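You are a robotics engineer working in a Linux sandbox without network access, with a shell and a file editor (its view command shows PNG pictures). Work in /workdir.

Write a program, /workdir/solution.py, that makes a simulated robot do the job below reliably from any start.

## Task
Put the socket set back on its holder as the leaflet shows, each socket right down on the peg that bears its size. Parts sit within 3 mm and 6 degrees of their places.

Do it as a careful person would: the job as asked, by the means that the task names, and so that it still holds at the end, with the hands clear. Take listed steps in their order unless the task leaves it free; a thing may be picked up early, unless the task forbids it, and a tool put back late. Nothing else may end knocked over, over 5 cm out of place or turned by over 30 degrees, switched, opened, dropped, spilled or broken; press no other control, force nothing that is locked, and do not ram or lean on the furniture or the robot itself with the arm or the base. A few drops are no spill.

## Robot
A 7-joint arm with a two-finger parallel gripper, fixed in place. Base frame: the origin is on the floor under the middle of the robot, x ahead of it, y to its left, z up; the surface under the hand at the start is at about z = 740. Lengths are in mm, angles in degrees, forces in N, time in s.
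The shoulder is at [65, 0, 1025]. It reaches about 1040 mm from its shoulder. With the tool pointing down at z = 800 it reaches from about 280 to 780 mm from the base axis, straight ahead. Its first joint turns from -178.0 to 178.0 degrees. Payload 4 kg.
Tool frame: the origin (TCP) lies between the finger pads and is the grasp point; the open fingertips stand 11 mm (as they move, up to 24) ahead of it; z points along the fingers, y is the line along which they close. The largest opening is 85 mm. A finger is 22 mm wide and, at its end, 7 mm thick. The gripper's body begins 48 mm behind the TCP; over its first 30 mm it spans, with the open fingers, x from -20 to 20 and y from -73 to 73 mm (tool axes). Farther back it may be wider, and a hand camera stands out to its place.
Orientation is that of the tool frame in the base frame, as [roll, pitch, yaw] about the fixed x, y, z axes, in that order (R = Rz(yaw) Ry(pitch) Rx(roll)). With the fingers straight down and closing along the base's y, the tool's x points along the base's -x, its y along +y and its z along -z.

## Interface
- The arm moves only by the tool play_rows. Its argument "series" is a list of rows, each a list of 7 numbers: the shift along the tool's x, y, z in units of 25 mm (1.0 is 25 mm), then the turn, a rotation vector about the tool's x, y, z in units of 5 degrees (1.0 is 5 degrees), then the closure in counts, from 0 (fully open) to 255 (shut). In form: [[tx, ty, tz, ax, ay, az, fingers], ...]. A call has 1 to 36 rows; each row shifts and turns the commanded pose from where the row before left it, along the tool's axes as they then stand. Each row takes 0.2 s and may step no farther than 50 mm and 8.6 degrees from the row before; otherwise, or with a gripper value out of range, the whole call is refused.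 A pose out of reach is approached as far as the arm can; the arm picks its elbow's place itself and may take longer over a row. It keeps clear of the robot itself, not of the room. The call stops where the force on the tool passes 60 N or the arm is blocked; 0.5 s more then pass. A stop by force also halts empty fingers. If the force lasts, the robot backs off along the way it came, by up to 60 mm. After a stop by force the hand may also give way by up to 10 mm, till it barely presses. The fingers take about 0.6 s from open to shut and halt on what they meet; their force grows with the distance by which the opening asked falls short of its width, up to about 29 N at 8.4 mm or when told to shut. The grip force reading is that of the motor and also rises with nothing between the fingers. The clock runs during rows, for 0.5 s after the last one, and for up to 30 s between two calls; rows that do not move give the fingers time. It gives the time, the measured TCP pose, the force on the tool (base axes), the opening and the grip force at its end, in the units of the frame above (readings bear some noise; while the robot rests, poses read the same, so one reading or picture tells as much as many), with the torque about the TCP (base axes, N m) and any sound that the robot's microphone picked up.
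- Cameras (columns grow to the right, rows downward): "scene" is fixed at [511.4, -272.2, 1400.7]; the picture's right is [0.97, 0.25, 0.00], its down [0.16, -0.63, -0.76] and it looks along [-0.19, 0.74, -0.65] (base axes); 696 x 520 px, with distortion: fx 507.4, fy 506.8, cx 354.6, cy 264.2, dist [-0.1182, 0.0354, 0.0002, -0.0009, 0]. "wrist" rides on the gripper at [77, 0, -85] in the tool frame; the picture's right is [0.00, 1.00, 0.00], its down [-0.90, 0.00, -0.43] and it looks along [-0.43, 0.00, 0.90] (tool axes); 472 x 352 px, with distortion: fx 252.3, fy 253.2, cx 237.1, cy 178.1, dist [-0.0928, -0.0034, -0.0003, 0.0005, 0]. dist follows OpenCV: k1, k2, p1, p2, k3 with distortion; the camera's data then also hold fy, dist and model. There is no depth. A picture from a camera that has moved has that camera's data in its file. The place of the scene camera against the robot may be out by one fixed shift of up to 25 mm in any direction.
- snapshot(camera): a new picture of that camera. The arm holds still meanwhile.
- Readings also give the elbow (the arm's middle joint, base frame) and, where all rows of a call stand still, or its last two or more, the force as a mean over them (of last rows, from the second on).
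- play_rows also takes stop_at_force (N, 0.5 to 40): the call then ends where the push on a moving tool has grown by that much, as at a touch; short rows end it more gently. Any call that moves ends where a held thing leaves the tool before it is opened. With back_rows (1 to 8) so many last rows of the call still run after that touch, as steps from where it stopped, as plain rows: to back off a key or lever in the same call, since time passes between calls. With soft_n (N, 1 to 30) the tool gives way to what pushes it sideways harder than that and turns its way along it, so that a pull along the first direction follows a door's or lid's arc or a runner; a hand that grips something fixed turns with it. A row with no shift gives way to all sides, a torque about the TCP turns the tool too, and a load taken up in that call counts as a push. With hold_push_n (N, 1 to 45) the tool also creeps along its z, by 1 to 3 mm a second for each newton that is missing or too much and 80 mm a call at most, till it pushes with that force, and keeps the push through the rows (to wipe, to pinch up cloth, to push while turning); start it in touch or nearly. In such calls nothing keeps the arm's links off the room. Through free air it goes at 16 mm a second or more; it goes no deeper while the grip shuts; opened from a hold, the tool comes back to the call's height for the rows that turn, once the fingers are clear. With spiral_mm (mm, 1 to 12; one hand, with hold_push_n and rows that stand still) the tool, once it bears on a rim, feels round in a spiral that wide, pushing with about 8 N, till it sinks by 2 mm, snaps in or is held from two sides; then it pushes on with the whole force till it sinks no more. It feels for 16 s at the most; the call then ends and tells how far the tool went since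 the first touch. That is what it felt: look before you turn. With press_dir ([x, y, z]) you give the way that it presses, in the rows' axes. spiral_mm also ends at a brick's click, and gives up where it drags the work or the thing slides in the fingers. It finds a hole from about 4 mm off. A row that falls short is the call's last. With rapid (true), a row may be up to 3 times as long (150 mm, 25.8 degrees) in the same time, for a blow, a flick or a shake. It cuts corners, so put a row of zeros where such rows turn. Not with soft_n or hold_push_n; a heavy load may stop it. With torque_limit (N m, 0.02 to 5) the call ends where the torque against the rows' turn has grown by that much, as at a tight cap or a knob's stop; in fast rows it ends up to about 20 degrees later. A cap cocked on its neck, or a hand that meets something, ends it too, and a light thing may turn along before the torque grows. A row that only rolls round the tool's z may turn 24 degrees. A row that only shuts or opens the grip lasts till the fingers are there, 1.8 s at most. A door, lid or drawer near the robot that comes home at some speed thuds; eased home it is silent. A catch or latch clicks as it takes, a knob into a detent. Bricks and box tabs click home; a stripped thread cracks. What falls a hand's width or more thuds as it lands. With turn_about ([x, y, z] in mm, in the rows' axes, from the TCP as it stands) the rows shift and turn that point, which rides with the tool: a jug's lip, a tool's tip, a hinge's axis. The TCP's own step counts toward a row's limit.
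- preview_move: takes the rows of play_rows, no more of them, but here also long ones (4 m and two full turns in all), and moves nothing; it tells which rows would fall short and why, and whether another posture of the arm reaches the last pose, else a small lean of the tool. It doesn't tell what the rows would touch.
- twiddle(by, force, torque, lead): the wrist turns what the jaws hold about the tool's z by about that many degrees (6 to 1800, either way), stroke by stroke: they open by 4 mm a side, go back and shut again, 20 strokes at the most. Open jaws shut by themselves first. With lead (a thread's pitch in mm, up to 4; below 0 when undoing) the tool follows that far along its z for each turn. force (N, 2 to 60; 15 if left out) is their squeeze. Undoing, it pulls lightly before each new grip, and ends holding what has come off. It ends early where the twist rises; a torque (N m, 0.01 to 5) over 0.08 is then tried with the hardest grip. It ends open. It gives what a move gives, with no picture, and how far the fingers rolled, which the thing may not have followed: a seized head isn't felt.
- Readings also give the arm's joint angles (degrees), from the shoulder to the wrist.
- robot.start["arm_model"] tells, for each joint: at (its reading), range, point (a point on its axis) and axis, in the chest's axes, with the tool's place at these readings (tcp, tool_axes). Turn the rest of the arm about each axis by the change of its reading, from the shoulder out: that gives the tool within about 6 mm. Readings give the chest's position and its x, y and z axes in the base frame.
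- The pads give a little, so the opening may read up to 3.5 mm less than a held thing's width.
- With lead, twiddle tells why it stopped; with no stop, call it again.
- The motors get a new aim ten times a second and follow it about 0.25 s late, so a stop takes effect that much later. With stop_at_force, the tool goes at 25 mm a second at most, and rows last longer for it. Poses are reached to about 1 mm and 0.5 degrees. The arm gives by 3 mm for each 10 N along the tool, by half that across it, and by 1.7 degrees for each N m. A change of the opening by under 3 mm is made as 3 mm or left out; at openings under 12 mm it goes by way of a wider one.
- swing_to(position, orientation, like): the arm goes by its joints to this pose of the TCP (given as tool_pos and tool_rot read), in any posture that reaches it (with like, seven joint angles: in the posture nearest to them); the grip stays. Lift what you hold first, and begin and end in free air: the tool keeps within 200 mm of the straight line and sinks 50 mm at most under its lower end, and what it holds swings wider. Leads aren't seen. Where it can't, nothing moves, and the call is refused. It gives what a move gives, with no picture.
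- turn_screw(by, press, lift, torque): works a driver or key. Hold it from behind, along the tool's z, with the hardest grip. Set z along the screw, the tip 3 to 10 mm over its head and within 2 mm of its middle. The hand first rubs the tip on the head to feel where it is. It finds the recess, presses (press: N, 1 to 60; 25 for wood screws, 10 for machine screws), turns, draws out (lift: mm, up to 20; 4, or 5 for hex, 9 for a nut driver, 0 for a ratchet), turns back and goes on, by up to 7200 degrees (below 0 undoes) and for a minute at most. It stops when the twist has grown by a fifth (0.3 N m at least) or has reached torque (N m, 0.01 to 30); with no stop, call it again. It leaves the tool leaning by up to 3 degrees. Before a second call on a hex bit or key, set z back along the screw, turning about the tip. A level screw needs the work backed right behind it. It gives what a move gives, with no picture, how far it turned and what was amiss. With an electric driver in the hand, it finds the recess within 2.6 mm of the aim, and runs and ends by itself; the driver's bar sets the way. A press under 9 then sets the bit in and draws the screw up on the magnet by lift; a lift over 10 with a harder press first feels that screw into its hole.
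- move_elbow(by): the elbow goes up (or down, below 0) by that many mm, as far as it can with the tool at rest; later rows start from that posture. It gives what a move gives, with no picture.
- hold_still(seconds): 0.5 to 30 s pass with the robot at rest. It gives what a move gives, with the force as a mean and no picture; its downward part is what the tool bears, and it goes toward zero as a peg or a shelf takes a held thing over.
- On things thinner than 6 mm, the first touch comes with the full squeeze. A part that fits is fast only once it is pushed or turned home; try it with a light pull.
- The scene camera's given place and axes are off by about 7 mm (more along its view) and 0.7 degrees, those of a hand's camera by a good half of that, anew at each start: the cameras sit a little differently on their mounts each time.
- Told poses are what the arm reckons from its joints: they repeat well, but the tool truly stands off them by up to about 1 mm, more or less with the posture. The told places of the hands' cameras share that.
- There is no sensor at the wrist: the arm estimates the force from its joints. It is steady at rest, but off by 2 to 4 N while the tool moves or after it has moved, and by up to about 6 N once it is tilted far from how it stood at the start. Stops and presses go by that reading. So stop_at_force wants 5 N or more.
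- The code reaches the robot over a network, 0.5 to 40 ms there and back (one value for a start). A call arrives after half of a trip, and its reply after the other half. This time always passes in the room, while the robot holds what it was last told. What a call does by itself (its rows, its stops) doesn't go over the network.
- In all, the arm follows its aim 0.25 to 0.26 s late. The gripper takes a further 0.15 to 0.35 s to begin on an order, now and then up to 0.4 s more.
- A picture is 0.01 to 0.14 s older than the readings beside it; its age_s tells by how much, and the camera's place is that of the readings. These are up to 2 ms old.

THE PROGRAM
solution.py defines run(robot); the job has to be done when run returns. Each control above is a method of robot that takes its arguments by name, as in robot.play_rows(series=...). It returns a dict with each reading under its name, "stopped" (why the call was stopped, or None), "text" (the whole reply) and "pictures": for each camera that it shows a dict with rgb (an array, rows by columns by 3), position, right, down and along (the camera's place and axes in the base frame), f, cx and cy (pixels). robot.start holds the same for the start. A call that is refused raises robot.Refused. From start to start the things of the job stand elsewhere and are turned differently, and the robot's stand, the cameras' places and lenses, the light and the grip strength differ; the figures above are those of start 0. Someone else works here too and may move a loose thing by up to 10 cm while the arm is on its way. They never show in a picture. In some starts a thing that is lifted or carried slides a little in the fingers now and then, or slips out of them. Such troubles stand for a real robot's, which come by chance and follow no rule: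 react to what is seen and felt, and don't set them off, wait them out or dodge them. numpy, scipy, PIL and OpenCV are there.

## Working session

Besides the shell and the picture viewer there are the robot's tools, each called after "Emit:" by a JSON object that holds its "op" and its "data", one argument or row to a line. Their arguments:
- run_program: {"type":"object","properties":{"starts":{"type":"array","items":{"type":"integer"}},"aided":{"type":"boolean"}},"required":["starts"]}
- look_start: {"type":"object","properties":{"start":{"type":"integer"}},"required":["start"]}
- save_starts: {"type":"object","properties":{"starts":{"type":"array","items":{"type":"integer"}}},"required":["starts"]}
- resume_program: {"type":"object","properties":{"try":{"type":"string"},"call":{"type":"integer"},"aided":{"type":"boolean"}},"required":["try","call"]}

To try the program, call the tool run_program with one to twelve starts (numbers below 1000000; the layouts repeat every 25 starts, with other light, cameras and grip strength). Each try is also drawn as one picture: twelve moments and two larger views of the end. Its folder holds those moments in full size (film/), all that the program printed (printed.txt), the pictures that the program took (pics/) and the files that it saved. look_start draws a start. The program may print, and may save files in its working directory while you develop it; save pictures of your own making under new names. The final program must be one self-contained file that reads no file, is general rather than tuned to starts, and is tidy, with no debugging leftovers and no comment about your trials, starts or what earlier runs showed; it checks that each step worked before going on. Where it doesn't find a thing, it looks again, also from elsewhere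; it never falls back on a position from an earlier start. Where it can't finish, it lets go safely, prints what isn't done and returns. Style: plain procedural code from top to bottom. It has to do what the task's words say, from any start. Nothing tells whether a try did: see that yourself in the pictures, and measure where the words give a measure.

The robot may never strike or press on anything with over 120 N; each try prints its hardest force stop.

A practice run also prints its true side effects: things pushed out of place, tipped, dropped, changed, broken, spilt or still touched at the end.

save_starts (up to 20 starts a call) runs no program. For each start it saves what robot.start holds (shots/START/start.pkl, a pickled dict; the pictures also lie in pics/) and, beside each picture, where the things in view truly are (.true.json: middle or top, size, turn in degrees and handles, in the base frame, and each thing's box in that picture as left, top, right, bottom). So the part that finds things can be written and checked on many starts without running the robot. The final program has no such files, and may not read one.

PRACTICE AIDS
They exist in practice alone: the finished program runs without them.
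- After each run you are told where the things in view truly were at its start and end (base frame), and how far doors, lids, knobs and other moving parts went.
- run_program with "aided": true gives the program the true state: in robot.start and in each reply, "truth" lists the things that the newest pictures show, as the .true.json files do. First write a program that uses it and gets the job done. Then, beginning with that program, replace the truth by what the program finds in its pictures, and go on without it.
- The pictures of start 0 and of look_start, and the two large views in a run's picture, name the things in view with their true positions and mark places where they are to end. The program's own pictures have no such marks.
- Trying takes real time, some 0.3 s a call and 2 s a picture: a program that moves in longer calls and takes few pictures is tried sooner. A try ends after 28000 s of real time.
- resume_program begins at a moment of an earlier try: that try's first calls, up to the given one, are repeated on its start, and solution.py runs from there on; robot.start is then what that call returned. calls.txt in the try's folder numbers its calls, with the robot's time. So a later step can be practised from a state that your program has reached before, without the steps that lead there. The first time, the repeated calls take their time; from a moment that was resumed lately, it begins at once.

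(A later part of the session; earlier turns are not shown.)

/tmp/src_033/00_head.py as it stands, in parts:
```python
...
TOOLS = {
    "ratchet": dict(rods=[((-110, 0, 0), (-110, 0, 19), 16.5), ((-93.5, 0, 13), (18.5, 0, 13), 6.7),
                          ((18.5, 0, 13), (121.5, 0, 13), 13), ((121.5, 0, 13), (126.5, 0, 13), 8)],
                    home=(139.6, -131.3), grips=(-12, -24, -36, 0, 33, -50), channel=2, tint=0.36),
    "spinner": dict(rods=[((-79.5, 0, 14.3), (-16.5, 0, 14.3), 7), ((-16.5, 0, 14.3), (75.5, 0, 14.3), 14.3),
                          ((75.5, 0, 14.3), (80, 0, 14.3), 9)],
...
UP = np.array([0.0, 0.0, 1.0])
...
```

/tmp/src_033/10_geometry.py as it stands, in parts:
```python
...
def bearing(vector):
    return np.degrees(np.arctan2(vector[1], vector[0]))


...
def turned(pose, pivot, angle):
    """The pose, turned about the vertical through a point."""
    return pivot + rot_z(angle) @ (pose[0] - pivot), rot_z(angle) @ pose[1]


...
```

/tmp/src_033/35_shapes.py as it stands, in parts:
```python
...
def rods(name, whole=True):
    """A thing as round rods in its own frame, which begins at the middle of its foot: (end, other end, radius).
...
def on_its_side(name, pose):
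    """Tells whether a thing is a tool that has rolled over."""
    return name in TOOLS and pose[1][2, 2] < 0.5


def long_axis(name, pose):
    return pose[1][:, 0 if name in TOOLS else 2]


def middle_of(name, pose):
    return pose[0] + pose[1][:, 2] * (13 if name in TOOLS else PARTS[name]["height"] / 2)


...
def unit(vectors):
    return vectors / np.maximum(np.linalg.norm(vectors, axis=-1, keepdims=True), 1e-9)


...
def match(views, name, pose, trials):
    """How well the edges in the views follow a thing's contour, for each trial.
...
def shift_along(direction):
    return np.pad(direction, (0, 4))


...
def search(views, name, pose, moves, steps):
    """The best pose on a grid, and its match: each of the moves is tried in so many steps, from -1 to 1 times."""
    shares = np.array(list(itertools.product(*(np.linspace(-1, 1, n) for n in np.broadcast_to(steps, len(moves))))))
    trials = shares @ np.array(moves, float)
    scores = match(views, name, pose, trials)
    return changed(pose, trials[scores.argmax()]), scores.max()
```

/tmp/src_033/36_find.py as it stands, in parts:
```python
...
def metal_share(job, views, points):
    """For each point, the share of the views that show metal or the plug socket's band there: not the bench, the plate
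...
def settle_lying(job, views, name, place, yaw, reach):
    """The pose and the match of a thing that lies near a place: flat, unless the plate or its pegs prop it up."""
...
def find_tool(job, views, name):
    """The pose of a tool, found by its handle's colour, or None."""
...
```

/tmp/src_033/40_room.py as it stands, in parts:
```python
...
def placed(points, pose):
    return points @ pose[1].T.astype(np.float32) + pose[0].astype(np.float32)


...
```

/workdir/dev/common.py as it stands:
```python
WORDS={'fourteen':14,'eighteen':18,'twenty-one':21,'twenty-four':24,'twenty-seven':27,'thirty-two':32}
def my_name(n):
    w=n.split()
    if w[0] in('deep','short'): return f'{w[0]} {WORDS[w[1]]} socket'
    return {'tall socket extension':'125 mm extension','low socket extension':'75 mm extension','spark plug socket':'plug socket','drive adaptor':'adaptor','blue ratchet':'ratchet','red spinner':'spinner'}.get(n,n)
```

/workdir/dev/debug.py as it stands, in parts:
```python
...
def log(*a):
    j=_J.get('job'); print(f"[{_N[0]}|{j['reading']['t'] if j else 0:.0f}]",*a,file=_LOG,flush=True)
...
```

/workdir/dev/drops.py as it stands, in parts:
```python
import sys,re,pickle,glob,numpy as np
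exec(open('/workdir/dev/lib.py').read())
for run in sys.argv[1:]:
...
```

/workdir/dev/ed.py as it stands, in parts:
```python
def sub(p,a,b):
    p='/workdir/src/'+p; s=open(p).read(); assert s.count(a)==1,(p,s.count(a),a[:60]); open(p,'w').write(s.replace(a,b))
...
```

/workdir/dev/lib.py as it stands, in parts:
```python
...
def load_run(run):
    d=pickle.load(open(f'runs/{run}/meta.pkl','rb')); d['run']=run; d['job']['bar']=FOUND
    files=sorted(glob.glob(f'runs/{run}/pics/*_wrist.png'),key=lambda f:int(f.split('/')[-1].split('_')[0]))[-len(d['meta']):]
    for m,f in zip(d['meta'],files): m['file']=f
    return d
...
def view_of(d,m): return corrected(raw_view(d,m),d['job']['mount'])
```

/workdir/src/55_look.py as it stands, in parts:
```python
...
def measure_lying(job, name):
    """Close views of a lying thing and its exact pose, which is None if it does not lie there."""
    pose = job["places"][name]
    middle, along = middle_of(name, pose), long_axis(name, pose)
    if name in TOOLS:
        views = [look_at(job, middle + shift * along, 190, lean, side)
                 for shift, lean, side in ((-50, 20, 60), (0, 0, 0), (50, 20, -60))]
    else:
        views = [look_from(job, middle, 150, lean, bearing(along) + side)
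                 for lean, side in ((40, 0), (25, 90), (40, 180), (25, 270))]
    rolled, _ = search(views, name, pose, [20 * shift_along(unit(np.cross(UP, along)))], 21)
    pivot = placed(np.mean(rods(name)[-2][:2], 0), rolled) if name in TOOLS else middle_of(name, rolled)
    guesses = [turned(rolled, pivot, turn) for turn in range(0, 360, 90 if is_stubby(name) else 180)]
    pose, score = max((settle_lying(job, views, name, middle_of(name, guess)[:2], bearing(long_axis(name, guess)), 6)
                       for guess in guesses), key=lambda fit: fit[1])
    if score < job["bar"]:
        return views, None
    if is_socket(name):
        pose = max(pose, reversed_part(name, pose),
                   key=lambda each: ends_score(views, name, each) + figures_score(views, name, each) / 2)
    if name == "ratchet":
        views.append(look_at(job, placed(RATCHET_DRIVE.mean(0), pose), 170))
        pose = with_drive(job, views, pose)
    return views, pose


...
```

```bash
cd /workdir; cat dev/lib.py; grep -n "^def fit_lying" -A22 src/36_find.py; grep -n "^def metal_share" -A16 src/36_find.py;  grep -n "^def find_tool" -A36 src/36_find.py; ls /tmp/*.py | tail -30; nproc
```

```text
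import sys,time,pickle,json,glob
for f in sorted(glob.glob('src/*.py')): exec(compile(open(f).read(),f,'exec'))
exec(open('dev/common.py').read())
np.set_printoptions(suppress=True,linewidth=200,precision=2)
def unraw(v): return dict(v,pixels=v['rgb'].astype(np.float32))
SETS=['009_start21','010_start22']+[f'011_start{i}' for i in (0,2,5,11,12,15,24,13)]
def data(run):
    d=pickle.load(open(f'cache/{run}.pkl','rb'))
    d['views']=[unraw(v) for v in d['views']]; d['close']={k:[unraw(v) for v in x] for k,x in d['close'].items()}; return d
def uncorrected(v,mount):
    axes=Rotation.from_rotvec(mount[3:],degrees=True).as_matrix().T@v['axes']
    return dict(v,axes=axes,position=v['position']-mount[:3]@axes)
def tile(ims,n,path='/tmp/v.png'):
    ims=[np.clip(np.nan_to_num(i),0,255).astype(np.uint8) for i in ims]; ims=[np.dstack([i]*3) if i.ndim==2 else i for i in ims]
    ims=ims+[ims[0]*0]*(-len(ims)%n)
    cv2.imwrite(path,np.vstack([np.hstack(ims[i:i+n]) for i in range(0,len(ims),n)])[:,:,::-1])
def gam(a,g=.6): return 255*(np.clip(np.nan_to_num(a),0,255)/255.)**g
def top_patch(v,xy,z,half=26,k=4,yaw=0):
    g=np.arange(-half,half,1/k); U,V=np.meshgrid(g,-g); return sample(v,v['pixels'],at_height(from_frame(np.r_[xy,yaw],np.dstack([U,V])),z),0)
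NEW=[1,3,4,6,7,8,9,10,14,16,17,18]
def data2(s,run='012'):
    d=pickle.load(open(f'runs/{run}_start{s}/data.pkl','rb'))
    d['views']=[unraw(v) for v in d['views']]; d['close']={k:[unraw(v) for v in x] for k,x in d['close'].items()}; return d
def load_run(run):
    d=pickle.load(open(f'runs/{run}/meta.pkl','rb')); d['run']=run; d['job']['bar']=FOUND
    files=sorted(glob.glob(f'runs/{run}/pics/*_wrist.png'),key=lambda f:int(f.split('/')[-1].split('_')[0]))[-len(d['meta']):]
    for m,f in zip(d['meta'],files): m['file']=f
    return d
def raw_view(d,m): return with_edges(prepared(dict(m['cam'],rgb=cv2.imread(m['file'])[:,:,::-1].copy())),m['reading']['opening'])
def view_of(d,m): return corrected(raw_view(d,m),d['job']['mount'])
185:def fit_lying(views, name, pose, reach, propped=0.0):
186-    """The pose and the match of a thing that lies within `reach` of a pose, and up to `propped` higher or lower."""
187-    per_mm = np.degrees(1 / (110 if name in TOOLS else max(PARTS[name]["height"] / 2, 30)))
188-    for scale in (1, 0.4, 0.15):
189-        along, pivot = long_axis(name, pose), middle_of(name, pose)
190-        across = unit(np.cross(UP, along))
191-        moves = [reach * shift_along(across), reach * per_mm * turn_about(pose, pivot, UP)]
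192-        pose, _ = search(views, name, pose, scale * np.array(moves), 9)
193-        if propped:
194-            moves = [propped * SHIFT_Z, propped * per_mm * turn_about(pose, pivot, across), 2 * shift_along(across)]
195-            pose, _ = search(views, name, pose, scale * np.array(moves), (7, 7, 3))
196-        pose, score = search(views, name, pose, [1.5 * scale * reach * shift_along(along)], 17)
197-    return pose, score
198-
199-
200-def floor_at(job, place):
201-    return np.where(on_plate(job, place), PLATE, TABLE)
202-
203-
204-def settle_lying(job, views, name, place, yaw, reach):
205-    """The pose and the match of a thing that lies near a place: flat, unless the plate or its pegs prop it up."""
206-    pose, score = fit_lying(views, name, resting(name, place, floor_at(job, place), yaw, 90 * (name in PARTS)), reach)
207-    if on_plate(job, placed(body_points(name), pose)).any():
37:def metal_share(job, views, points):
38-    """For each point, the share of the views that show metal or the plug socket's band there: not the bench, the plate
39-    or its pegs."""
40-    red, green, blue = np.moveaxis(np.exp([sample(view, view["tones"], points) for view in views]) - 15, -1, 0)
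41-    warm, bright = job["bench colour"]
42-    colder = warm - (red - blue) / (red + blue + 1)
43-    metal = np.where((red + green + blue < bright) | (red > 1.6 * green), 1, np.clip(colder / 0.04 - 0.6, 0, 1))
44-    return np.nansum(metal * np.clip((0.22 - colder) / 0.06, 0, 1), 0) / (np.isfinite(red).sum(0) + 0.1)
45-
46-
47-def find_leaflet(job, grid, bare, grain):
48-    """The level frame in the middle of the leaflet's lower edge, or None."""
49-    offsets = np.dstack(np.meshgrid(*[np.arange(-90, 91) * grain] * 2))
50-    behind = into_frame(job["holder"], grid)[..., 1] > PLATE_V[1] + 10
51-    best, best_score = None, 0.55
52-    for yaw in range(-25, 26):
53-        u, v = np.moveaxis(into_frame(np.array([0, 0, yaw]), offsets), -1, 0)
288:def find_tool(job, views, name):
289-    """The pose of a tool, found by its handle's colour, or None."""
290-    grid = level_grid(job, BENCH_LOW, BENCH_HIGH, 2.0)
291-    seen = colours(views, grid, TABLE + 13)
292-    mean = np.nansum(seen, 0) / np.maximum(np.isfinite(seen).sum(0), 1) + 5
293-    channel = TOOLS[name]["channel"]
294-    tint = np.log(mean[..., channel] / mean[..., 1]) + (channel - 1) * job["bench colour"][0]
295-    mask = cv2.morphologyEx((tint > TOOLS[name]["tint"]).astype(np.uint8), cv2.MORPH_OPEN, np.ones((5, 5)))
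296-    count, labels = cv2.connectedComponents(mask)
297-    start, end, radius = rods(name)[-2]
298-    best, best_score = None, job["bar"]
299-    for label in range(1, count):
300-        middle, sides, angle = cv2.minAreaRect(grid[labels == label].astype(np.float32))
301-        if abs(max(sides) - (end - start)[0]) > 25 or min(sides) > 2 * radius + 16:
302-            continue
303-        showing = views_of(views, at_height(middle, PLATE), 6)
304-        for yaw in angle + 90 * (sides[1] > sides[0]) + np.array([0, 180]):
305-            pose, score = settle_lying(job, showing, name, middle - heading(yaw) * (start + end)[0] / 2, yaw, 8)
306-            if score > best_score:
307-                best, best_score = pose, score
308-    return best
/tmp/a.py
/tmp/b.py
/tmp/c.py
/tmp/d.py
/tmp/e.py
/tmp/e1.py
/tmp/e2.py
/tmp/exp.py
/tmp/extra.py
/tmp/fk.py
/tmp/ly.py
/tmp/n.py
/tmp/p.py
/tmp/q.py
/tmp/r.py
/tmp/s.py
/tmp/t.py
/tmp/t1.py
/tmp/t2.py
/tmp/t3.py
/tmp/t_nudge.py
/tmp/w.py
/tmp/x.py
2
```

```bash
cd /workdir; cat > /tmp/a.py <<'EOF'
exec(open('dev/lib.py').read())
import re
runs=sys.argv[1:]
for run in runs:
    d=load_run(run); job=dict(d['job'])
    last=None
    for l in open(f'runs/{run}/log.txt'):
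        m=re.match(r'\[(\d+)\|\d+\] measure (ratchet|spinner) (\d) views (.*)',l)
        if not m or 'NONE' in l: continue
        c,name,n=int(m[1]),m[2],int(m[3])
        ms=[x for x in d['meta'] if x['call']<=c][-n:][:3]
        pose=ms[0]['places'][name]
        key=(name,tuple(np.round(pose[0]/12)))
        if key==last: continue
        last=key
        views=[view_of(d,x) for x in ms]
        along=long_axis(name,pose)
        rolled,_=search(views,name,pose,[20*shift_along(unit(np.cross(UP,along)))],21)
        pivot=placed(np.mean(rods(name)[-2][:2],0),rolled)
        out=[]
        for turn in (0,180):
            g=turned(rolled,pivot,turn)
            p,s=settle_lying(job,views,name,middle_of(name,g)[:2],bearing(long_axis(name,g)),6)
            a,b,r=rods(name)[-3]
            pts=placed(np.array([b+[x,y,0] for x in np.linspace(-55,-12,10) for y in (-3,0,3)]),p)
            out+= [s,metal_share(job,views,pts).mean()]
        print(run[-7:],c,name[:3],'rolled' if on_its_side(name,pose) else '      ',np.round(out,2),'<<<' if out[2]>out[0]*0.9 else '',flush=True)
EOF
(python /tmp/a.py 033_start34 033_start28 033_start25 033_start38 035_start28 > /tmp/a1.txt 2>&1 &  python /tmp/a.py $(ls runs | grep "^033" | grep -v "start34\|start28\|start25\|start38\|start27" | head -4) > /tmp/a2.txt 2>&1; wait); cat /tmp/a1.txt /tmp/a2.txt | awk '{print}' | cut -c1-80 | (grep "<<<\|rolled\|Error" ; ) ; cat /tmp/a1.txt /tmp/a2.txt | grep -v "<<<" | tr -d '[]' | awk '{n=NF; r=$(n-1)/$(n-3); if(r>mr)mr=r; if(mn==""||$(n-2)<mn)mn=$(n-2); if($n>mx)mx=$n; c++} END{print c,"max ratio",mr,"min metal right",mn,"max metal wrong",mx}'
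```

```text
start34 1080 rat rolled [0.74 0.94 0.83 0.  ] <<<
start34 1435 rat        [0.46 0.97 0.93 0.95] <<<
start34 1474 rat rolled [0.44 0.97 0.8  0.95] <<<
start34 1544 rat rolled [0.52 0.   0.86 0.9 ] <<<
start34 1568 rat        [0.48 0.   0.8  0.9 ] <<<
start28 1513 rat rolled [0.68 0.89 0.68 0.  ] <<<
start28 1537 rat rolled [0.69 0.9  0.73 0.  ] <<<
start28 1559 rat rolled [0.69 0.89 0.69 0.  ] <<<
start28 1744 rat rolled [0.86 0.93 0.6  0.03] 
start25 2391 rat rolled [0.62 0.94 0.41 0.03] 
start25 3030 rat rolled [0.65 0.95 0.56 0.  ] 
start38 1435 rat        [0.75 0.96 0.69 0.01] <<<
start38 1462 rat rolled [0.72 0.96 0.66 0.01] <<<
start38 1529 rat rolled [0.58 0.95 0.38 0.02] 
start38 1638 rat        [0.74 0.95 0.71 0.01] <<<
start38 2162 rat rolled [0.64 0.93 0.69 0.  ] <<<
start38 2186 rat rolled [0.91 0.97 0.68 0.  ] 
start38 2408 rat rolled [0.64 0.91 0.68 0.  ] <<<
start28 12 rat rolled [0.69 0.92 0.69 0.  ] <<<
start28 48 rat        [0.62 0.88 0.68 0.  ] <<<
start28 82 rat        [0.52 0.   0.77 0.93] <<<
start29 1168 rat rolled [0.73 0.96 0.58 0.  ] 
start29 1277 rat rolled [0.6  0.97 0.56 0.09] <<<
start35 1247 spi        [0.57 0.95 0.64 0.42] <<<
start46 1390 rat        [0.74 0.91 0.68 0.  ] <<<
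179 max ratio 0.894737 min metal right 0.82 max metal wrong 0.88
```

```bash
cd /workdir; cat > /tmp/e2.py <<'EOF'
import sys; sys.path.insert(0,'/workdir/dev')
from ed import *
sub('36_find.py','''    if name in TOOLS:
        return pose, score
    points, weights''','''    if name in TOOLS:
        shaft = rods(name)[-2][0] + [(x, y, 0) for x in range(-55, -11, 5) for y in (-3, 0, 3)]
        return pose, score * (1 + metal_share(job, views, placed(shaft, pose)).mean()) / 2
    points, weights''')
sub('55_look.py','''    pose, score = max((settle_lying(job, views, name, middle_of(name, guess)[:2], bearing(long_axis(name, guess)), 6)
                       for guess in guesses), key=lambda fit: fit[1])
''','''    fits = [settle_lying(job, views, name, middle_of(name, guess)[:2], bearing(long_axis(name, guess)), 6)
            for guess in guesses]
    pose, score = max(fits, key=lambda fit: fit[1] + 0.12 * (name in TOOLS and fit is fits[0]))
''')
EOF
python /tmp/e2.py; cat > /tmp/b.py <<'EOF'
exec(open('dev/lib.py').read())
sl=settle_lying; S=[]
def settle_lying(job,views,name,*a):
    r=sl(job,views,name,*a); S.append(round(r[1],2)); return r
for run in sys.argv[1:]:
    d=load_run(run); job=dict(d['job'])
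    ms=[m for m in d['meta'] if not m['places']]; ref=[m for m in d['meta'] if m['places']][0]['places']
    views=[view_of(d,m) for m in ms]; out=[]
    for n in TOOLS:
        S.clear(); p=find_tool(job,views,n)
        out.append((list(map(float,S)), None if p is None or n not in ref else round(float(np.linalg.norm(p[0]-ref[n][0])),1)))
    print(run,len(ms),out,flush=True)
EOF
R=$(ls runs | grep "^03[0-3]_\|^02[7-9]_" | while read r; do [ -f runs/$r/meta.pkl ] && [ $(ls runs/$r/pics | wc -l) -gt 60 ] && grep -q "survey True" runs/$r/log.txt && echo $r; done); echo $R | wc -w; (python /tmp/b.py $(echo $R | tr ' ' '\n' | awk 'NR%2') > /tmp/b1.txt 2>&1 & python /tmp/b.py $(echo $R | tr ' ' '\n' | awk 'NR%2==0') > /tmp/b2.txt 2>&1; wait); cat /tmp/b1.txt /tmp/b2.txt | cut -c1-120
```

```text
33
027_start0 22 [([0.92, 0.22], 0.0), ([0.85, 0.28], 0.0)]
027_start11 22 [([0.23, 0.94], 0.0), ([0.83, 0.25], 0.0)]
027_start2 22 [([0.24, 0.87], 0.0), ([0.82, 0.24], 0.0)]
027_start4 22 [([0.19, 0.77], 0.0), ([0.87, 0.28], 0.0)]
028_start1 22 [([0.2, 0.8], 0.0), ([0.98, 0.33], 0.0)]
028_start5 22 [([0.23, 0.84], 0.0), ([0.83, 0.25], 0.0)]
028_start7 22 [([0.26, 0.96], 0.0), ([0.88, 0.26], 0.0)]
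029_start12 22 [([0.17, 0.81], 0.0), ([0.23, 0.76], 0.0)]
029_start15 22 [([0.22, 0.9], 0.0), ([0.35, 0.94], 0.0)]
029_start17 22 [([0.19, 0.82], 0.0), ([0.83, 0.28], 0.0)]
029_start20 22 [([0.24, 0.95], 0.0), ([0.9, 0.27], 0.0)]
033_start25 22 [([0.86, 0.18], 0.0), ([0.89, 0.29], 0.0)]
033_start28 22 [([0.19, 0.83], 0.0), ([0.82, 0.26], 0.0)]
033_start34 22 [([0.25, 0.88], 0.0), ([0.85, 0.31], 0.0)]
033_start36 22 [([0.24, 0.9], 0.0), ([0.85, 0.24], 0.0)]
033_start46 22 [([0.19, 0.92], 0.0), ([0.9, 0.27], 0.0)]
033_start48 22 [([0.2, 0.9], 0.0), ([0.87, 0.26], 0.0)]
027_start10 22 [([0.3, 1.04], 0.0), ([0.95, 0.26], 0.0)]
027_start13 22 [([0.24, 0.95], 0.0), ([0.28, 0.92], 0.0)]
027_start3 22 [([0.19, 0.75], 0.0), ([0.7, 0.24], 0.0)]
027_start9 22 [([0.22, 0.84], 0.0), ([0.75, 0.26], 0.0)]
028_start18 22 [([0.2, 0.9], 0.0), ([0.26, 0.86], 0.0)]
028_start6 22 [([0.28, 0.87], 0.0), ([0.29, 0.84], 0.0)]
028_start8 22 [([0.28, 0.86], 0.0), ([0.85, 0.26], 0.0)]
029_start14 22 [([0.25, 0.94], 0.0), ([0.97, 0.33], 0.0)]
029_start16 22 [([0.21, 0.88], 0.0), ([0.87, 0.3], 0.0)]
029_start19 22 [([0.33, 1.02], 0.0), ([0.96, 0.25], 0.0)]
029_start24 22 [([0.2, 0.91], 0.0), ([0.89, 0.3], 0.0)]
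033_start27 22 [([0.25, 0.93], 0.0), ([0.86, 0.28], 0.0)]
033_start29 22 [([0.25, 0.91], 0.0), ([0.96, 0.3], 0.0)]
033_start35 22 [([0.25, 0.84], 0.0), ([0.94, 0.28], 0.0)]
033_start38 22 [([0.23, 0.93], 0.0), ([0.32, 0.92], 0.0)]
033_start47 22 [([0.24, 0.91], 0.0), ([0.89, 0.28], 0.0)]
```

```bash
cd /workdir; dev/build.sh final; awk 'length>120' solution.py; python - <<'EOF'
import ast,re,collections
s=open('solution.py').read(); t=ast.parse(s)
names=[]
for n in t.body:
    if isinstance(n,ast.FunctionDef): names.append(n.name)
    elif isinstance(n,ast.Assign):
        for x in n.targets: names+=[y.id for y in ast.walk(x) if isinstance(y,ast.Name)]
    elif isinstance(n,(ast.Import,ast.ImportFrom)): names+=[(a.asname or a.name) for a in n.names]
loads=collections.Counter(n.id for n in ast.walk(t) if isinstance(n,ast.Name) and isinstance(n.ctx,ast.Load))
print('unused',[n for n in names if not loads[n]], 'dups',[n for n,c in collections.Counter(names).items() if c>1])
import builtins
for f in t.body:
    if isinstance(f,ast.FunctionDef):
        st={n.id for n in ast.walk(f) if isinstance(n,ast.Name) and isinstance(n.ctx,ast.Store)}|{a.arg for n in ast.walk(f) if isinstance(n,ast.arguments) for a in n.args+n.kwonlyargs+([n.kwarg] if n.kwarg else [])+([n.vararg] if n.vararg else [])}|{n.name for n in ast.walk(f) if isinstance(n,ast.FunctionDef) and n is not f}
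        ld={n.id for n in ast.walk(f) if isinstance(n,ast.Name) and isinstance(n.ctx,ast.Load)}
        u=st-ld-{'_'}; m=ld-st-set(names)-set(dir(builtins))
        if u or m: print(f.name,'unused',u,'undefined',m)
print(re.findall(r'.*(?:truth|open\(|pickle|debug|TODO|trial run|start \d).*',s))
EOF
cat src/20_pictures.py src/30_holder.py src/40_room.py
```

```text
1989 solution.py
unused ['run'] dups []
[]


# ---------------------------------------------------------------- pictures

def prepared(picture):
    """A picture with its camera's axes as a matrix and its pixels as floats."""
    return dict(picture, position=np.asarray(picture["position"], float), pixels=picture["rgb"].astype(np.float32),
                axes=np.array([picture["right"], picture["down"], picture["along"]], float))


def corrected(view, mount):
    """The view of a camera that is off its told place by `mount`: a shift and a turn in its own axes."""
    return dict(view, position=view["position"] + mount[:3] @ view["axes"],
                axes=Rotation.from_rotvec(mount[3:], degrees=True).as_matrix() @ view["axes"])


def project(view, points):
    """Pixel places of base points; points far outside the field of view land far outside the picture."""
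    local = (np.asarray(points) - view["position"]) @ view["axes"].T
    depth = np.maximum(local[..., 2], 1e-3)
    x, y = np.clip(local[..., 0] / depth, -9, 9), np.clip(local[..., 1] / depth, -9, 9)
    k1, k2, p1, p2, k3 = view["dist"]
    r2 = np.minimum(x * x + y * y, 2.2)
    gain = 1 + r2 * (k1 + r2 * (k2 + r2 * k3))
    return np.stack([view["f"] * (x * gain + 2 * p1 * x * y + p2 * (r2 + 2 * x * x)) + view["cx"],
                     view["fy"] * (y * gain + 2 * p2 * x * y + p1 * (r2 + 2 * y * y)) + view["cy"]], -1)


def sight_lines(view, pixels):
    lens = np.array([[view["f"], 0, view["cx"]], [0, view["fy"], view["cy"]], [0, 0, 1]])
    flat = cv2.undistortPointsIter(np.asarray(pixels, float).reshape(-1, 1, 2), lens, np.asarray(view["dist"], float),
                                   None, None, (cv2.TERM_CRITERIA_COUNT, 30, 0)).reshape(-1, 2)
    lines = at_height(flat, 1.0) @ view["axes"]
    return lines / np.linalg.norm(lines, axis=1, keepdims=True)


def on_level(view, pixels, z):
    """Base x, y where the sight lines through pixels meet the level z."""
    lines = sight_lines(view, pixels)
    return view["position"][:2] + lines[:, :2] * ((z - view["position"][2]) / np.minimum(lines[:, 2:], -1e-3))


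def pick(image, pixels, outside=np.nan):
    """The values of an image at pixel places."""
    flat = pixels.astype(np.float32).reshape(-1, 2)
    rows = np.resize(flat, (-(-len(flat) // 1024), 1024, 2))
    values = cv2.remap(image, rows, None, cv2.INTER_LINEAR, borderValue=(outside,) * 4)
    return values.reshape((-1,) + image.shape[2:])[:len(flat)].reshape(pixels.shape[:-1] + image.shape[2:])


def sample(view, image, points, outside=np.nan):
    """The values of an image that belongs to the view, at base points."""
    return pick(image, project(view, points), outside)


def edge_map(tones, reach, floor):
    """The edges of a colour image, each pixel as a vector at twice its edge's angle and about 1 long where sharp."""
    across, down = (np.nan_to_num(cv2.Sobel(tones, -1, *order, scale=1 / 8)) for order in ((1, 0), (0, 1)))
    xx, yy, xy = (cv2.transform(product, np.full((1, 3), 1 / 3))
                  for product in (across * across, down * down, across * down))
    return np.dstack([xx - yy, 2 * xy]) / (cv2.GaussianBlur(xx + yy, (0, 0), reach) + floor ** 2)[..., None]


def with_edges(view, opening):
    """Adds tones (on a log scale) and edges to a view of the hand's camera; both are NaN where the fingers are."""
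    camera = dict(view, position=CAMERA_AT, axes=np.array([[0, 1, 0], [-1, 0, 0], [0, 0, 1]]) @ rot_y(CAMERA_LEAN))
    points = hand_points(round(opening))
    fingers = np.zeros(view["pixels"].shape[:2], np.uint8)
    for point in points[(points[:, 2] > -60) & (points[:, 0] < 30)]:
        cv2.circle(fingers, tuple(project(camera, point).astype(int).tolist()), 7 if point[2] > -25 else 16, 1, -1)
    tones = np.log(cv2.GaussianBlur(view["pixels"], (0, 0), 0.5) + 15)
    edges = edge_map(tones, 1.8, 0.03)
    tones[fingers > 0] = edges[fingers > 0] = np.nan
    return dict(view, tones=tones, edges=edges)


def warmth(view, blur=0.6):
    """Red against blue, from -1 to 1: high on yellow and red things, low on blue ones."""
    smooth = cv2.GaussianBlur(view["pixels"], (0, 0), blur)
    return (smooth[..., 0] - smooth[..., 2]) / (smooth[..., 0] + smooth[..., 2] + 10)


def blobs(image, level, zoom=3):
    """Middles and areas, in pixels, of the patches where an image passes a level."""
    mask = cv2.resize(image, None, fx=zoom, fy=zoom, interpolation=cv2.INTER_LINEAR) > level
    _, _, stats, middles = cv2.connectedComponentsWithStats(mask.astype(np.uint8))
    return (middles[1:] + 0.5) / zoom - 0.5, stats[1:, cv2.CC_STAT_AREA] / zoom ** 2


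# ---------------------------------------------------------------- the holder and the hand camera's mount

def plate_rim(margin):
    """Points round the plate, `margin` outside its edges, in the holder's frame."""
    u, v = (np.linspace(low - margin, high + margin, 9) for low, high in (PLATE_U, PLATE_V))
    return np.array([(a, b) for a in u for b in v if a in u[[0, -1]] or b in v[[0, -1]]])


def spot_holder(view):
    """The holder's frame as one picture gives it (yellow pegs and cradles on a blue plate), or None."""
    warm = warmth(view)
    relief = warm - cv2.medianBlur((warm * 127 + 128).astype(np.uint8), 21) / np.float32(127) + 128 / 127
    middles, areas = blobs(relief, 0.25)
    if len(middles) < 8:
        return None
    spots = on_level(view, middles, PLATE + 6)
    scale = view["f"] / np.linalg.norm(at_height(spots, PLATE) - view["position"], axis=1)
    spots = spots[(areas > 50 * scale ** 2) & (areas < 450 * scale ** 2)][:150]
    rims = np.array([plate_rim(-12), plate_rim(16)])
    best, best_score = None, 0.0
    for a, b in itertools.permutations(spots, 2):
        if abs(np.linalg.norm(a - b) - abs(FRONT_ROW)) > 7:
            continue
        for u in PEG_U:
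            frame = np.array([0, 0, bearing(a - b) - 90])
            frame[:2] = a - from_frame(frame, [u, BACK_ROW])
            for reach in (14, 9, 6):
                apart = np.linalg.norm(from_frame(frame, PEGS)[:, None] - spots, axis=2)
                found = apart.min(1) < reach
                if found.sum() < 4:
                    break
                model, seen = PEGS[found] @ [1, 1j], spots[apart.argmin(1)[found]] @ [1, 1j]
                turn = np.angle(np.vdot(model - model.mean(), seen - seen.mean()))
                origin = seen.mean() - model.mean() * np.exp(1j * turn)
                frame = np.array([origin.real, origin.imag, np.degrees(turn)])
            if found.sum() < 9:
                continue
            inside, outside = sample(view, warm, at_height(from_frame(frame, rims), PLATE))
            astray = np.sum(inside > -0.05) + np.sum(outside < -0.05)
            score = np.clip(1 - (apart.min(1) / 12) ** 2, 0, 1).sum() - astray / 2 + 4
            if score > best_score:
                best, best_score = frame, score
    return best


def peg_outline(view, place, yaw):
    """The middle, in pixels, and the area of a peg's outline."""
    corners = project(view, PEG_CORNERS @ rot_z(yaw).T + at_height(place, PLATE))
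    hull = corners[cv2.convexHull(corners.astype(np.float32), returnPoints=False)[:, 0]]
    following = np.roll(hull, -1, 0)
    cross = hull[:, 0] * following[:, 1] - hull[:, 1] * following[:, 0]
    if abs(cross.sum()) < 1e-3:
        return hull.mean(0), 0.0
    return (hull + following).T @ cross / (3 * cross.sum()), abs(cross.sum()) / 2


def seen_pegs(view, frame, reach):
    """(peg's number, pixel place) for the bare pegs that show whole, within `reach` mm of where the frame has them."""
    warm = warmth(view)
    places = from_frame(frame, PEGS)
    on_pegs = sample(view, warm, at_height(places, PLATE + 6), 0.0)
    beside = sample(view, warm, at_height(from_frame(frame, PEGS + [17, 10]), PLATE), 0.0)
    if not (on_pegs > 0.3).any() or not (beside < -0.1).any():
        return []
    middles, areas = blobs(warm, 0.45 * np.median(beside[beside < -0.1]) + 0.55 * np.median(on_pegs[on_pegs > 0.3]), 4)
    found = []
    for number, place in enumerate(places):
        middle, area = peg_outline(view, place, frame[2])
        fitting = middles[(areas > 0.75 * area) & (areas < 1.25 * area)]
        apart = np.linalg.norm(fitting - middle, axis=1)
        inside = np.all((middle > np.sqrt(area)) & (middle < np.array(warm.shape[::-1]) - np.sqrt(area)))
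        if inside and len(fitting) and apart.min() < reach * np.sqrt(area) / 13:
            found.append((number, fitting[apart.argmin()]))
    return found


def fit_mount(views, sightings, mount, holder):
    """The hand camera's mount and the holder's frame that best explain the sighted pegs, and the misfit in pixels."""
    def misfit(x):
        places = from_frame(x[6:9], PEGS)
        errors = []
        for view, pegs, slack in zip(views, sightings, x[9:].reshape(-1, 3)):
            view = corrected(dict(view, position=view["position"] + slack), x[:6])
            errors += [peg_outline(view, places[number], x[8])[0] - pixel for number, pixel in pegs]
        return np.concatenate([x[:3] / 20, x[3:6] / 2, x[9:]] + errors)

    fit = least_squares(misfit, np.r_[mount, holder, np.zeros(3 * len(views))], loss="soft_l1", f_scale=0.4, xtol=1e-5)
    return fit.x[:6], fit.x[6:9], np.percentile(abs(fit.fun[6 + 3 * len(views):]), 80)


def calibrate(views, guess):
    """The hand camera's mount and the holder's frame, from uncorrected views of the pegs; None if they disagree."""
    frames = [(view, spot_holder(corrected(view, guess))) for view in views]
    frames = [(view, frame) for view, frame in frames if frame is not None]
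    groups = {tuple(i for i, (_, other) in enumerate(frames)
                    if np.linalg.norm(from_frame(other, PEGS) - from_frame(frame, PEGS), axis=1).max() < 22)
              for _, frame in frames}
    best, most = None, 90
    for group in sorted(groups, key=len, reverse=True)[:4]:
        sightings = [seen_pegs(corrected(frames[i][0], guess), frames[i][1], 4.0) for i in group]
        if len(group) < 3 or sum(map(len, sightings)) < 20:
            continue
        mount, holder, _ = fit_mount([frames[i][0] for i in group], sightings, guess, frames[group[0]][1])
        sightings = [seen_pegs(corrected(view, mount), holder, 5.0) for view in views]
        if sum(map(len, sightings)) > 1.1 * most:
            mount, holder, misfit = fit_mount(views, sightings, mount, holder)
            if misfit < 0.6:
                best, most = (mount, holder), sum(map(len, sightings))
    return best


# ---------------------------------------------------------------- room for the hand

def tip_ahead(opening):
    """How far the fingertips stand ahead of the TCP."""
    return np.sqrt(57.5 ** 2 - (opening / 2 - 5.5) ** 2) - 33


@functools.cache
def hand_points(opening):
    """Points on the outside of the hand, in the tool frame."""
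    tip, face = tip_ahead(opening), opening / 2
    boxes = [  # one half of the hand: x from, x to, y from, y to, z from, z to, spacing
        (-11, 11, face, face + 7.5, tip - 38, tip, 3.7),
        (-9, 9, face + 7, face + 12.5, tip - 38, tip - 6, 4.5),
        (-17.5, 17.5, face, face + 18, tip - 60, tip - 36, 6),
        (-14, 14, face + 18, face + 31, tip - 66, tip - 42, 6),
        (-18, 18, 10, 55 + 0.22 * opening, -100, tip - 60, 9),
        (-20, 20, 0, 45, -100, -48, 10),
        (-38, 38, 0, 38, -310, -100, 15),
        (-58, -30, 0, 25, -126, -86, 10),
        (35, 102, 0, 17, -130, -95, 10),
        (58, 102, 0, 17, -118, -70, 9),
        (0, 82, 0, 48, -174, -143, 14)]
    points = []
    for *limits, spacing in boxes:
        low, high = np.array(limits[::2], float), np.array(limits[1::2], float)
        steps = [np.linspace(a, b, 1 + int(np.ceil((b - a) / spacing))) for a, b in zip(low, high)]
        grid = np.stack(np.meshgrid(*steps), -1).reshape(-1, 3)
        points.append(grid[((grid == low) | (grid == high)).any(1)])
    points = np.concatenate(points)
    return np.concatenate([points, points * [1, -1, 1]]).astype(np.float32)


@functools.cache
def body_points(name):
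    """Points on the outside of a thing, in its own frame."""
    points = []
    for a, b, radius in rods(name):
        across = np.cross(unit(b - a), [0, 1, 0])
        ring = radius * heading(np.arange(0, 360, 30)) @ [across, [0, 1, 0]]
        points += [middle + ring for middle in np.linspace(a, b, 2 + int(np.linalg.norm(b - a) / 12))]
    return np.concatenate(points).astype(np.float32)


def posts_of(name, pose):
    """A thing as upright round posts: rows of x, y, radius and top."""
    rows = []
    for a, b, radius in rods(name):
        a, b = pose[0] + pose[1] @ a, pose[0] + pose[1] @ b
        level = np.linalg.norm((b - a)[:2])
        if level < 3:
            rows.append((*b[:2], radius, max(a[2], b[2]) + 17 * (name in TOOLS)))
        else:
            rows += [(x, y, radius, z + radius) for x, y, z in np.linspace(a, b, 2 + int(level / 5))]
    return rows


def posts(job, without=None):
    """All that stands on the bench, as posts."""
    rows = [(*xy, 8.5, PLATE + PEG_HEIGHT) for xy in from_frame(job["holder"], PEGS)]
    rows += [(*xy, 3, PLATE + CRADLE_HEIGHT) for xy in from_frame(job["holder"], CRADLE_WALLS)]
    rows += [(*xy, 5, TABLE + CLUTTER_HEIGHT) for xy in job["clutter"]]
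    for name, pose in job["places"].items():
        if name != without:
            rows += posts_of(name, pose)
    return np.array(rows, np.float32)


def room_at(places, obstacles):
    """For each place, the distance to the nearest of the posts, as seen from above."""
    apart = np.linalg.norm(places[:, None, :2] - obstacles[:, :2], axis=2) - obstacles[:, 2]
    return apart.min(1, initial=1000.0)


def clearance(job, points, obstacles):
    """The least distance from base points to the posts, the bench, the plate and the leaflet."""
    x, y, z = points.T
    middle = points.mean(0)[:2]
    span = np.hypot(x - middle[0], y - middle[1]).max()
    near = obstacles[(np.linalg.norm(obstacles[:, :2] - middle, axis=1) < span + 60) & (obstacles[:, 3] > z.min() - 40)]
    u, v = into_frame(job["holder"], points).T
    gaps = [z - TABLE, np.max([z - PLATE, PLATE_U[0] - u, u - PLATE_U[1], PLATE_V[0] - v, v - PLATE_V[1]], 0)]
    if len(near):
        low = points[z < near[:, 3].max() + 40]
        beside = np.hypot(low[:, :1] - near[:, 0], low[:, 1:2] - near[:, 1]) - near[:, 2]
        above = low[:, 2:] - near[:, 3]
        gaps.append(np.where((beside > 0) & (above > 0), np.hypot(beside, above), np.maximum(beside, above)))
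    frame, half_width = job["leaflet"]
    u, v = into_frame(frame, points).T
    in_front = heading(LEAFLET_LEAN) @ [-v, z - TABLE]
    gaps.append(np.max([in_front, z - LEAFLET_TOP, abs(u) - half_width], 0) - 5)
    return min(40.0, *(gap.min() for gap in gaps))


def headroom(job, margin):
    """A map of the lowest levels that keep a margin from all that is on the bench."""
    grid, (frame, half_width) = job["bench"]["grid"], job["leaflet"]
    u, v = np.moveaxis(into_frame(frame, grid), -1, 0)
    leaflet = np.minimum(TABLE + (v + margin + 12) / np.tan(np.radians(LEAFLET_LEAN)), LEAFLET_TOP + 12 + margin)
    levels = np.maximum(leaflet * (abs(u) < half_width + margin + 8),
                        np.where(on_plate(job, grid, margin), PLATE, TABLE) + margin + 10)
    for x, y, radius, top in posts(job):
        near = (grid[..., 0] - x) ** 2 + (grid[..., 1] - y) ** 2 < (radius + margin) ** 2
        levels[near] = np.maximum(levels[near], top + margin)
    return levels.astype(np.float32)


def placed(points, pose):
    return points @ pose[1].T.astype(np.float32) + pose[0].astype(np.float32)


def ceiling(job):
    """The level above which the hand is clear of the loose things, wherever somebody may have put them."""
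    waiting = [PARTS[name]["height"] for name in PARTS if name not in job["done"]]
    return TABLE + max(waiting + [45]) + 14
```

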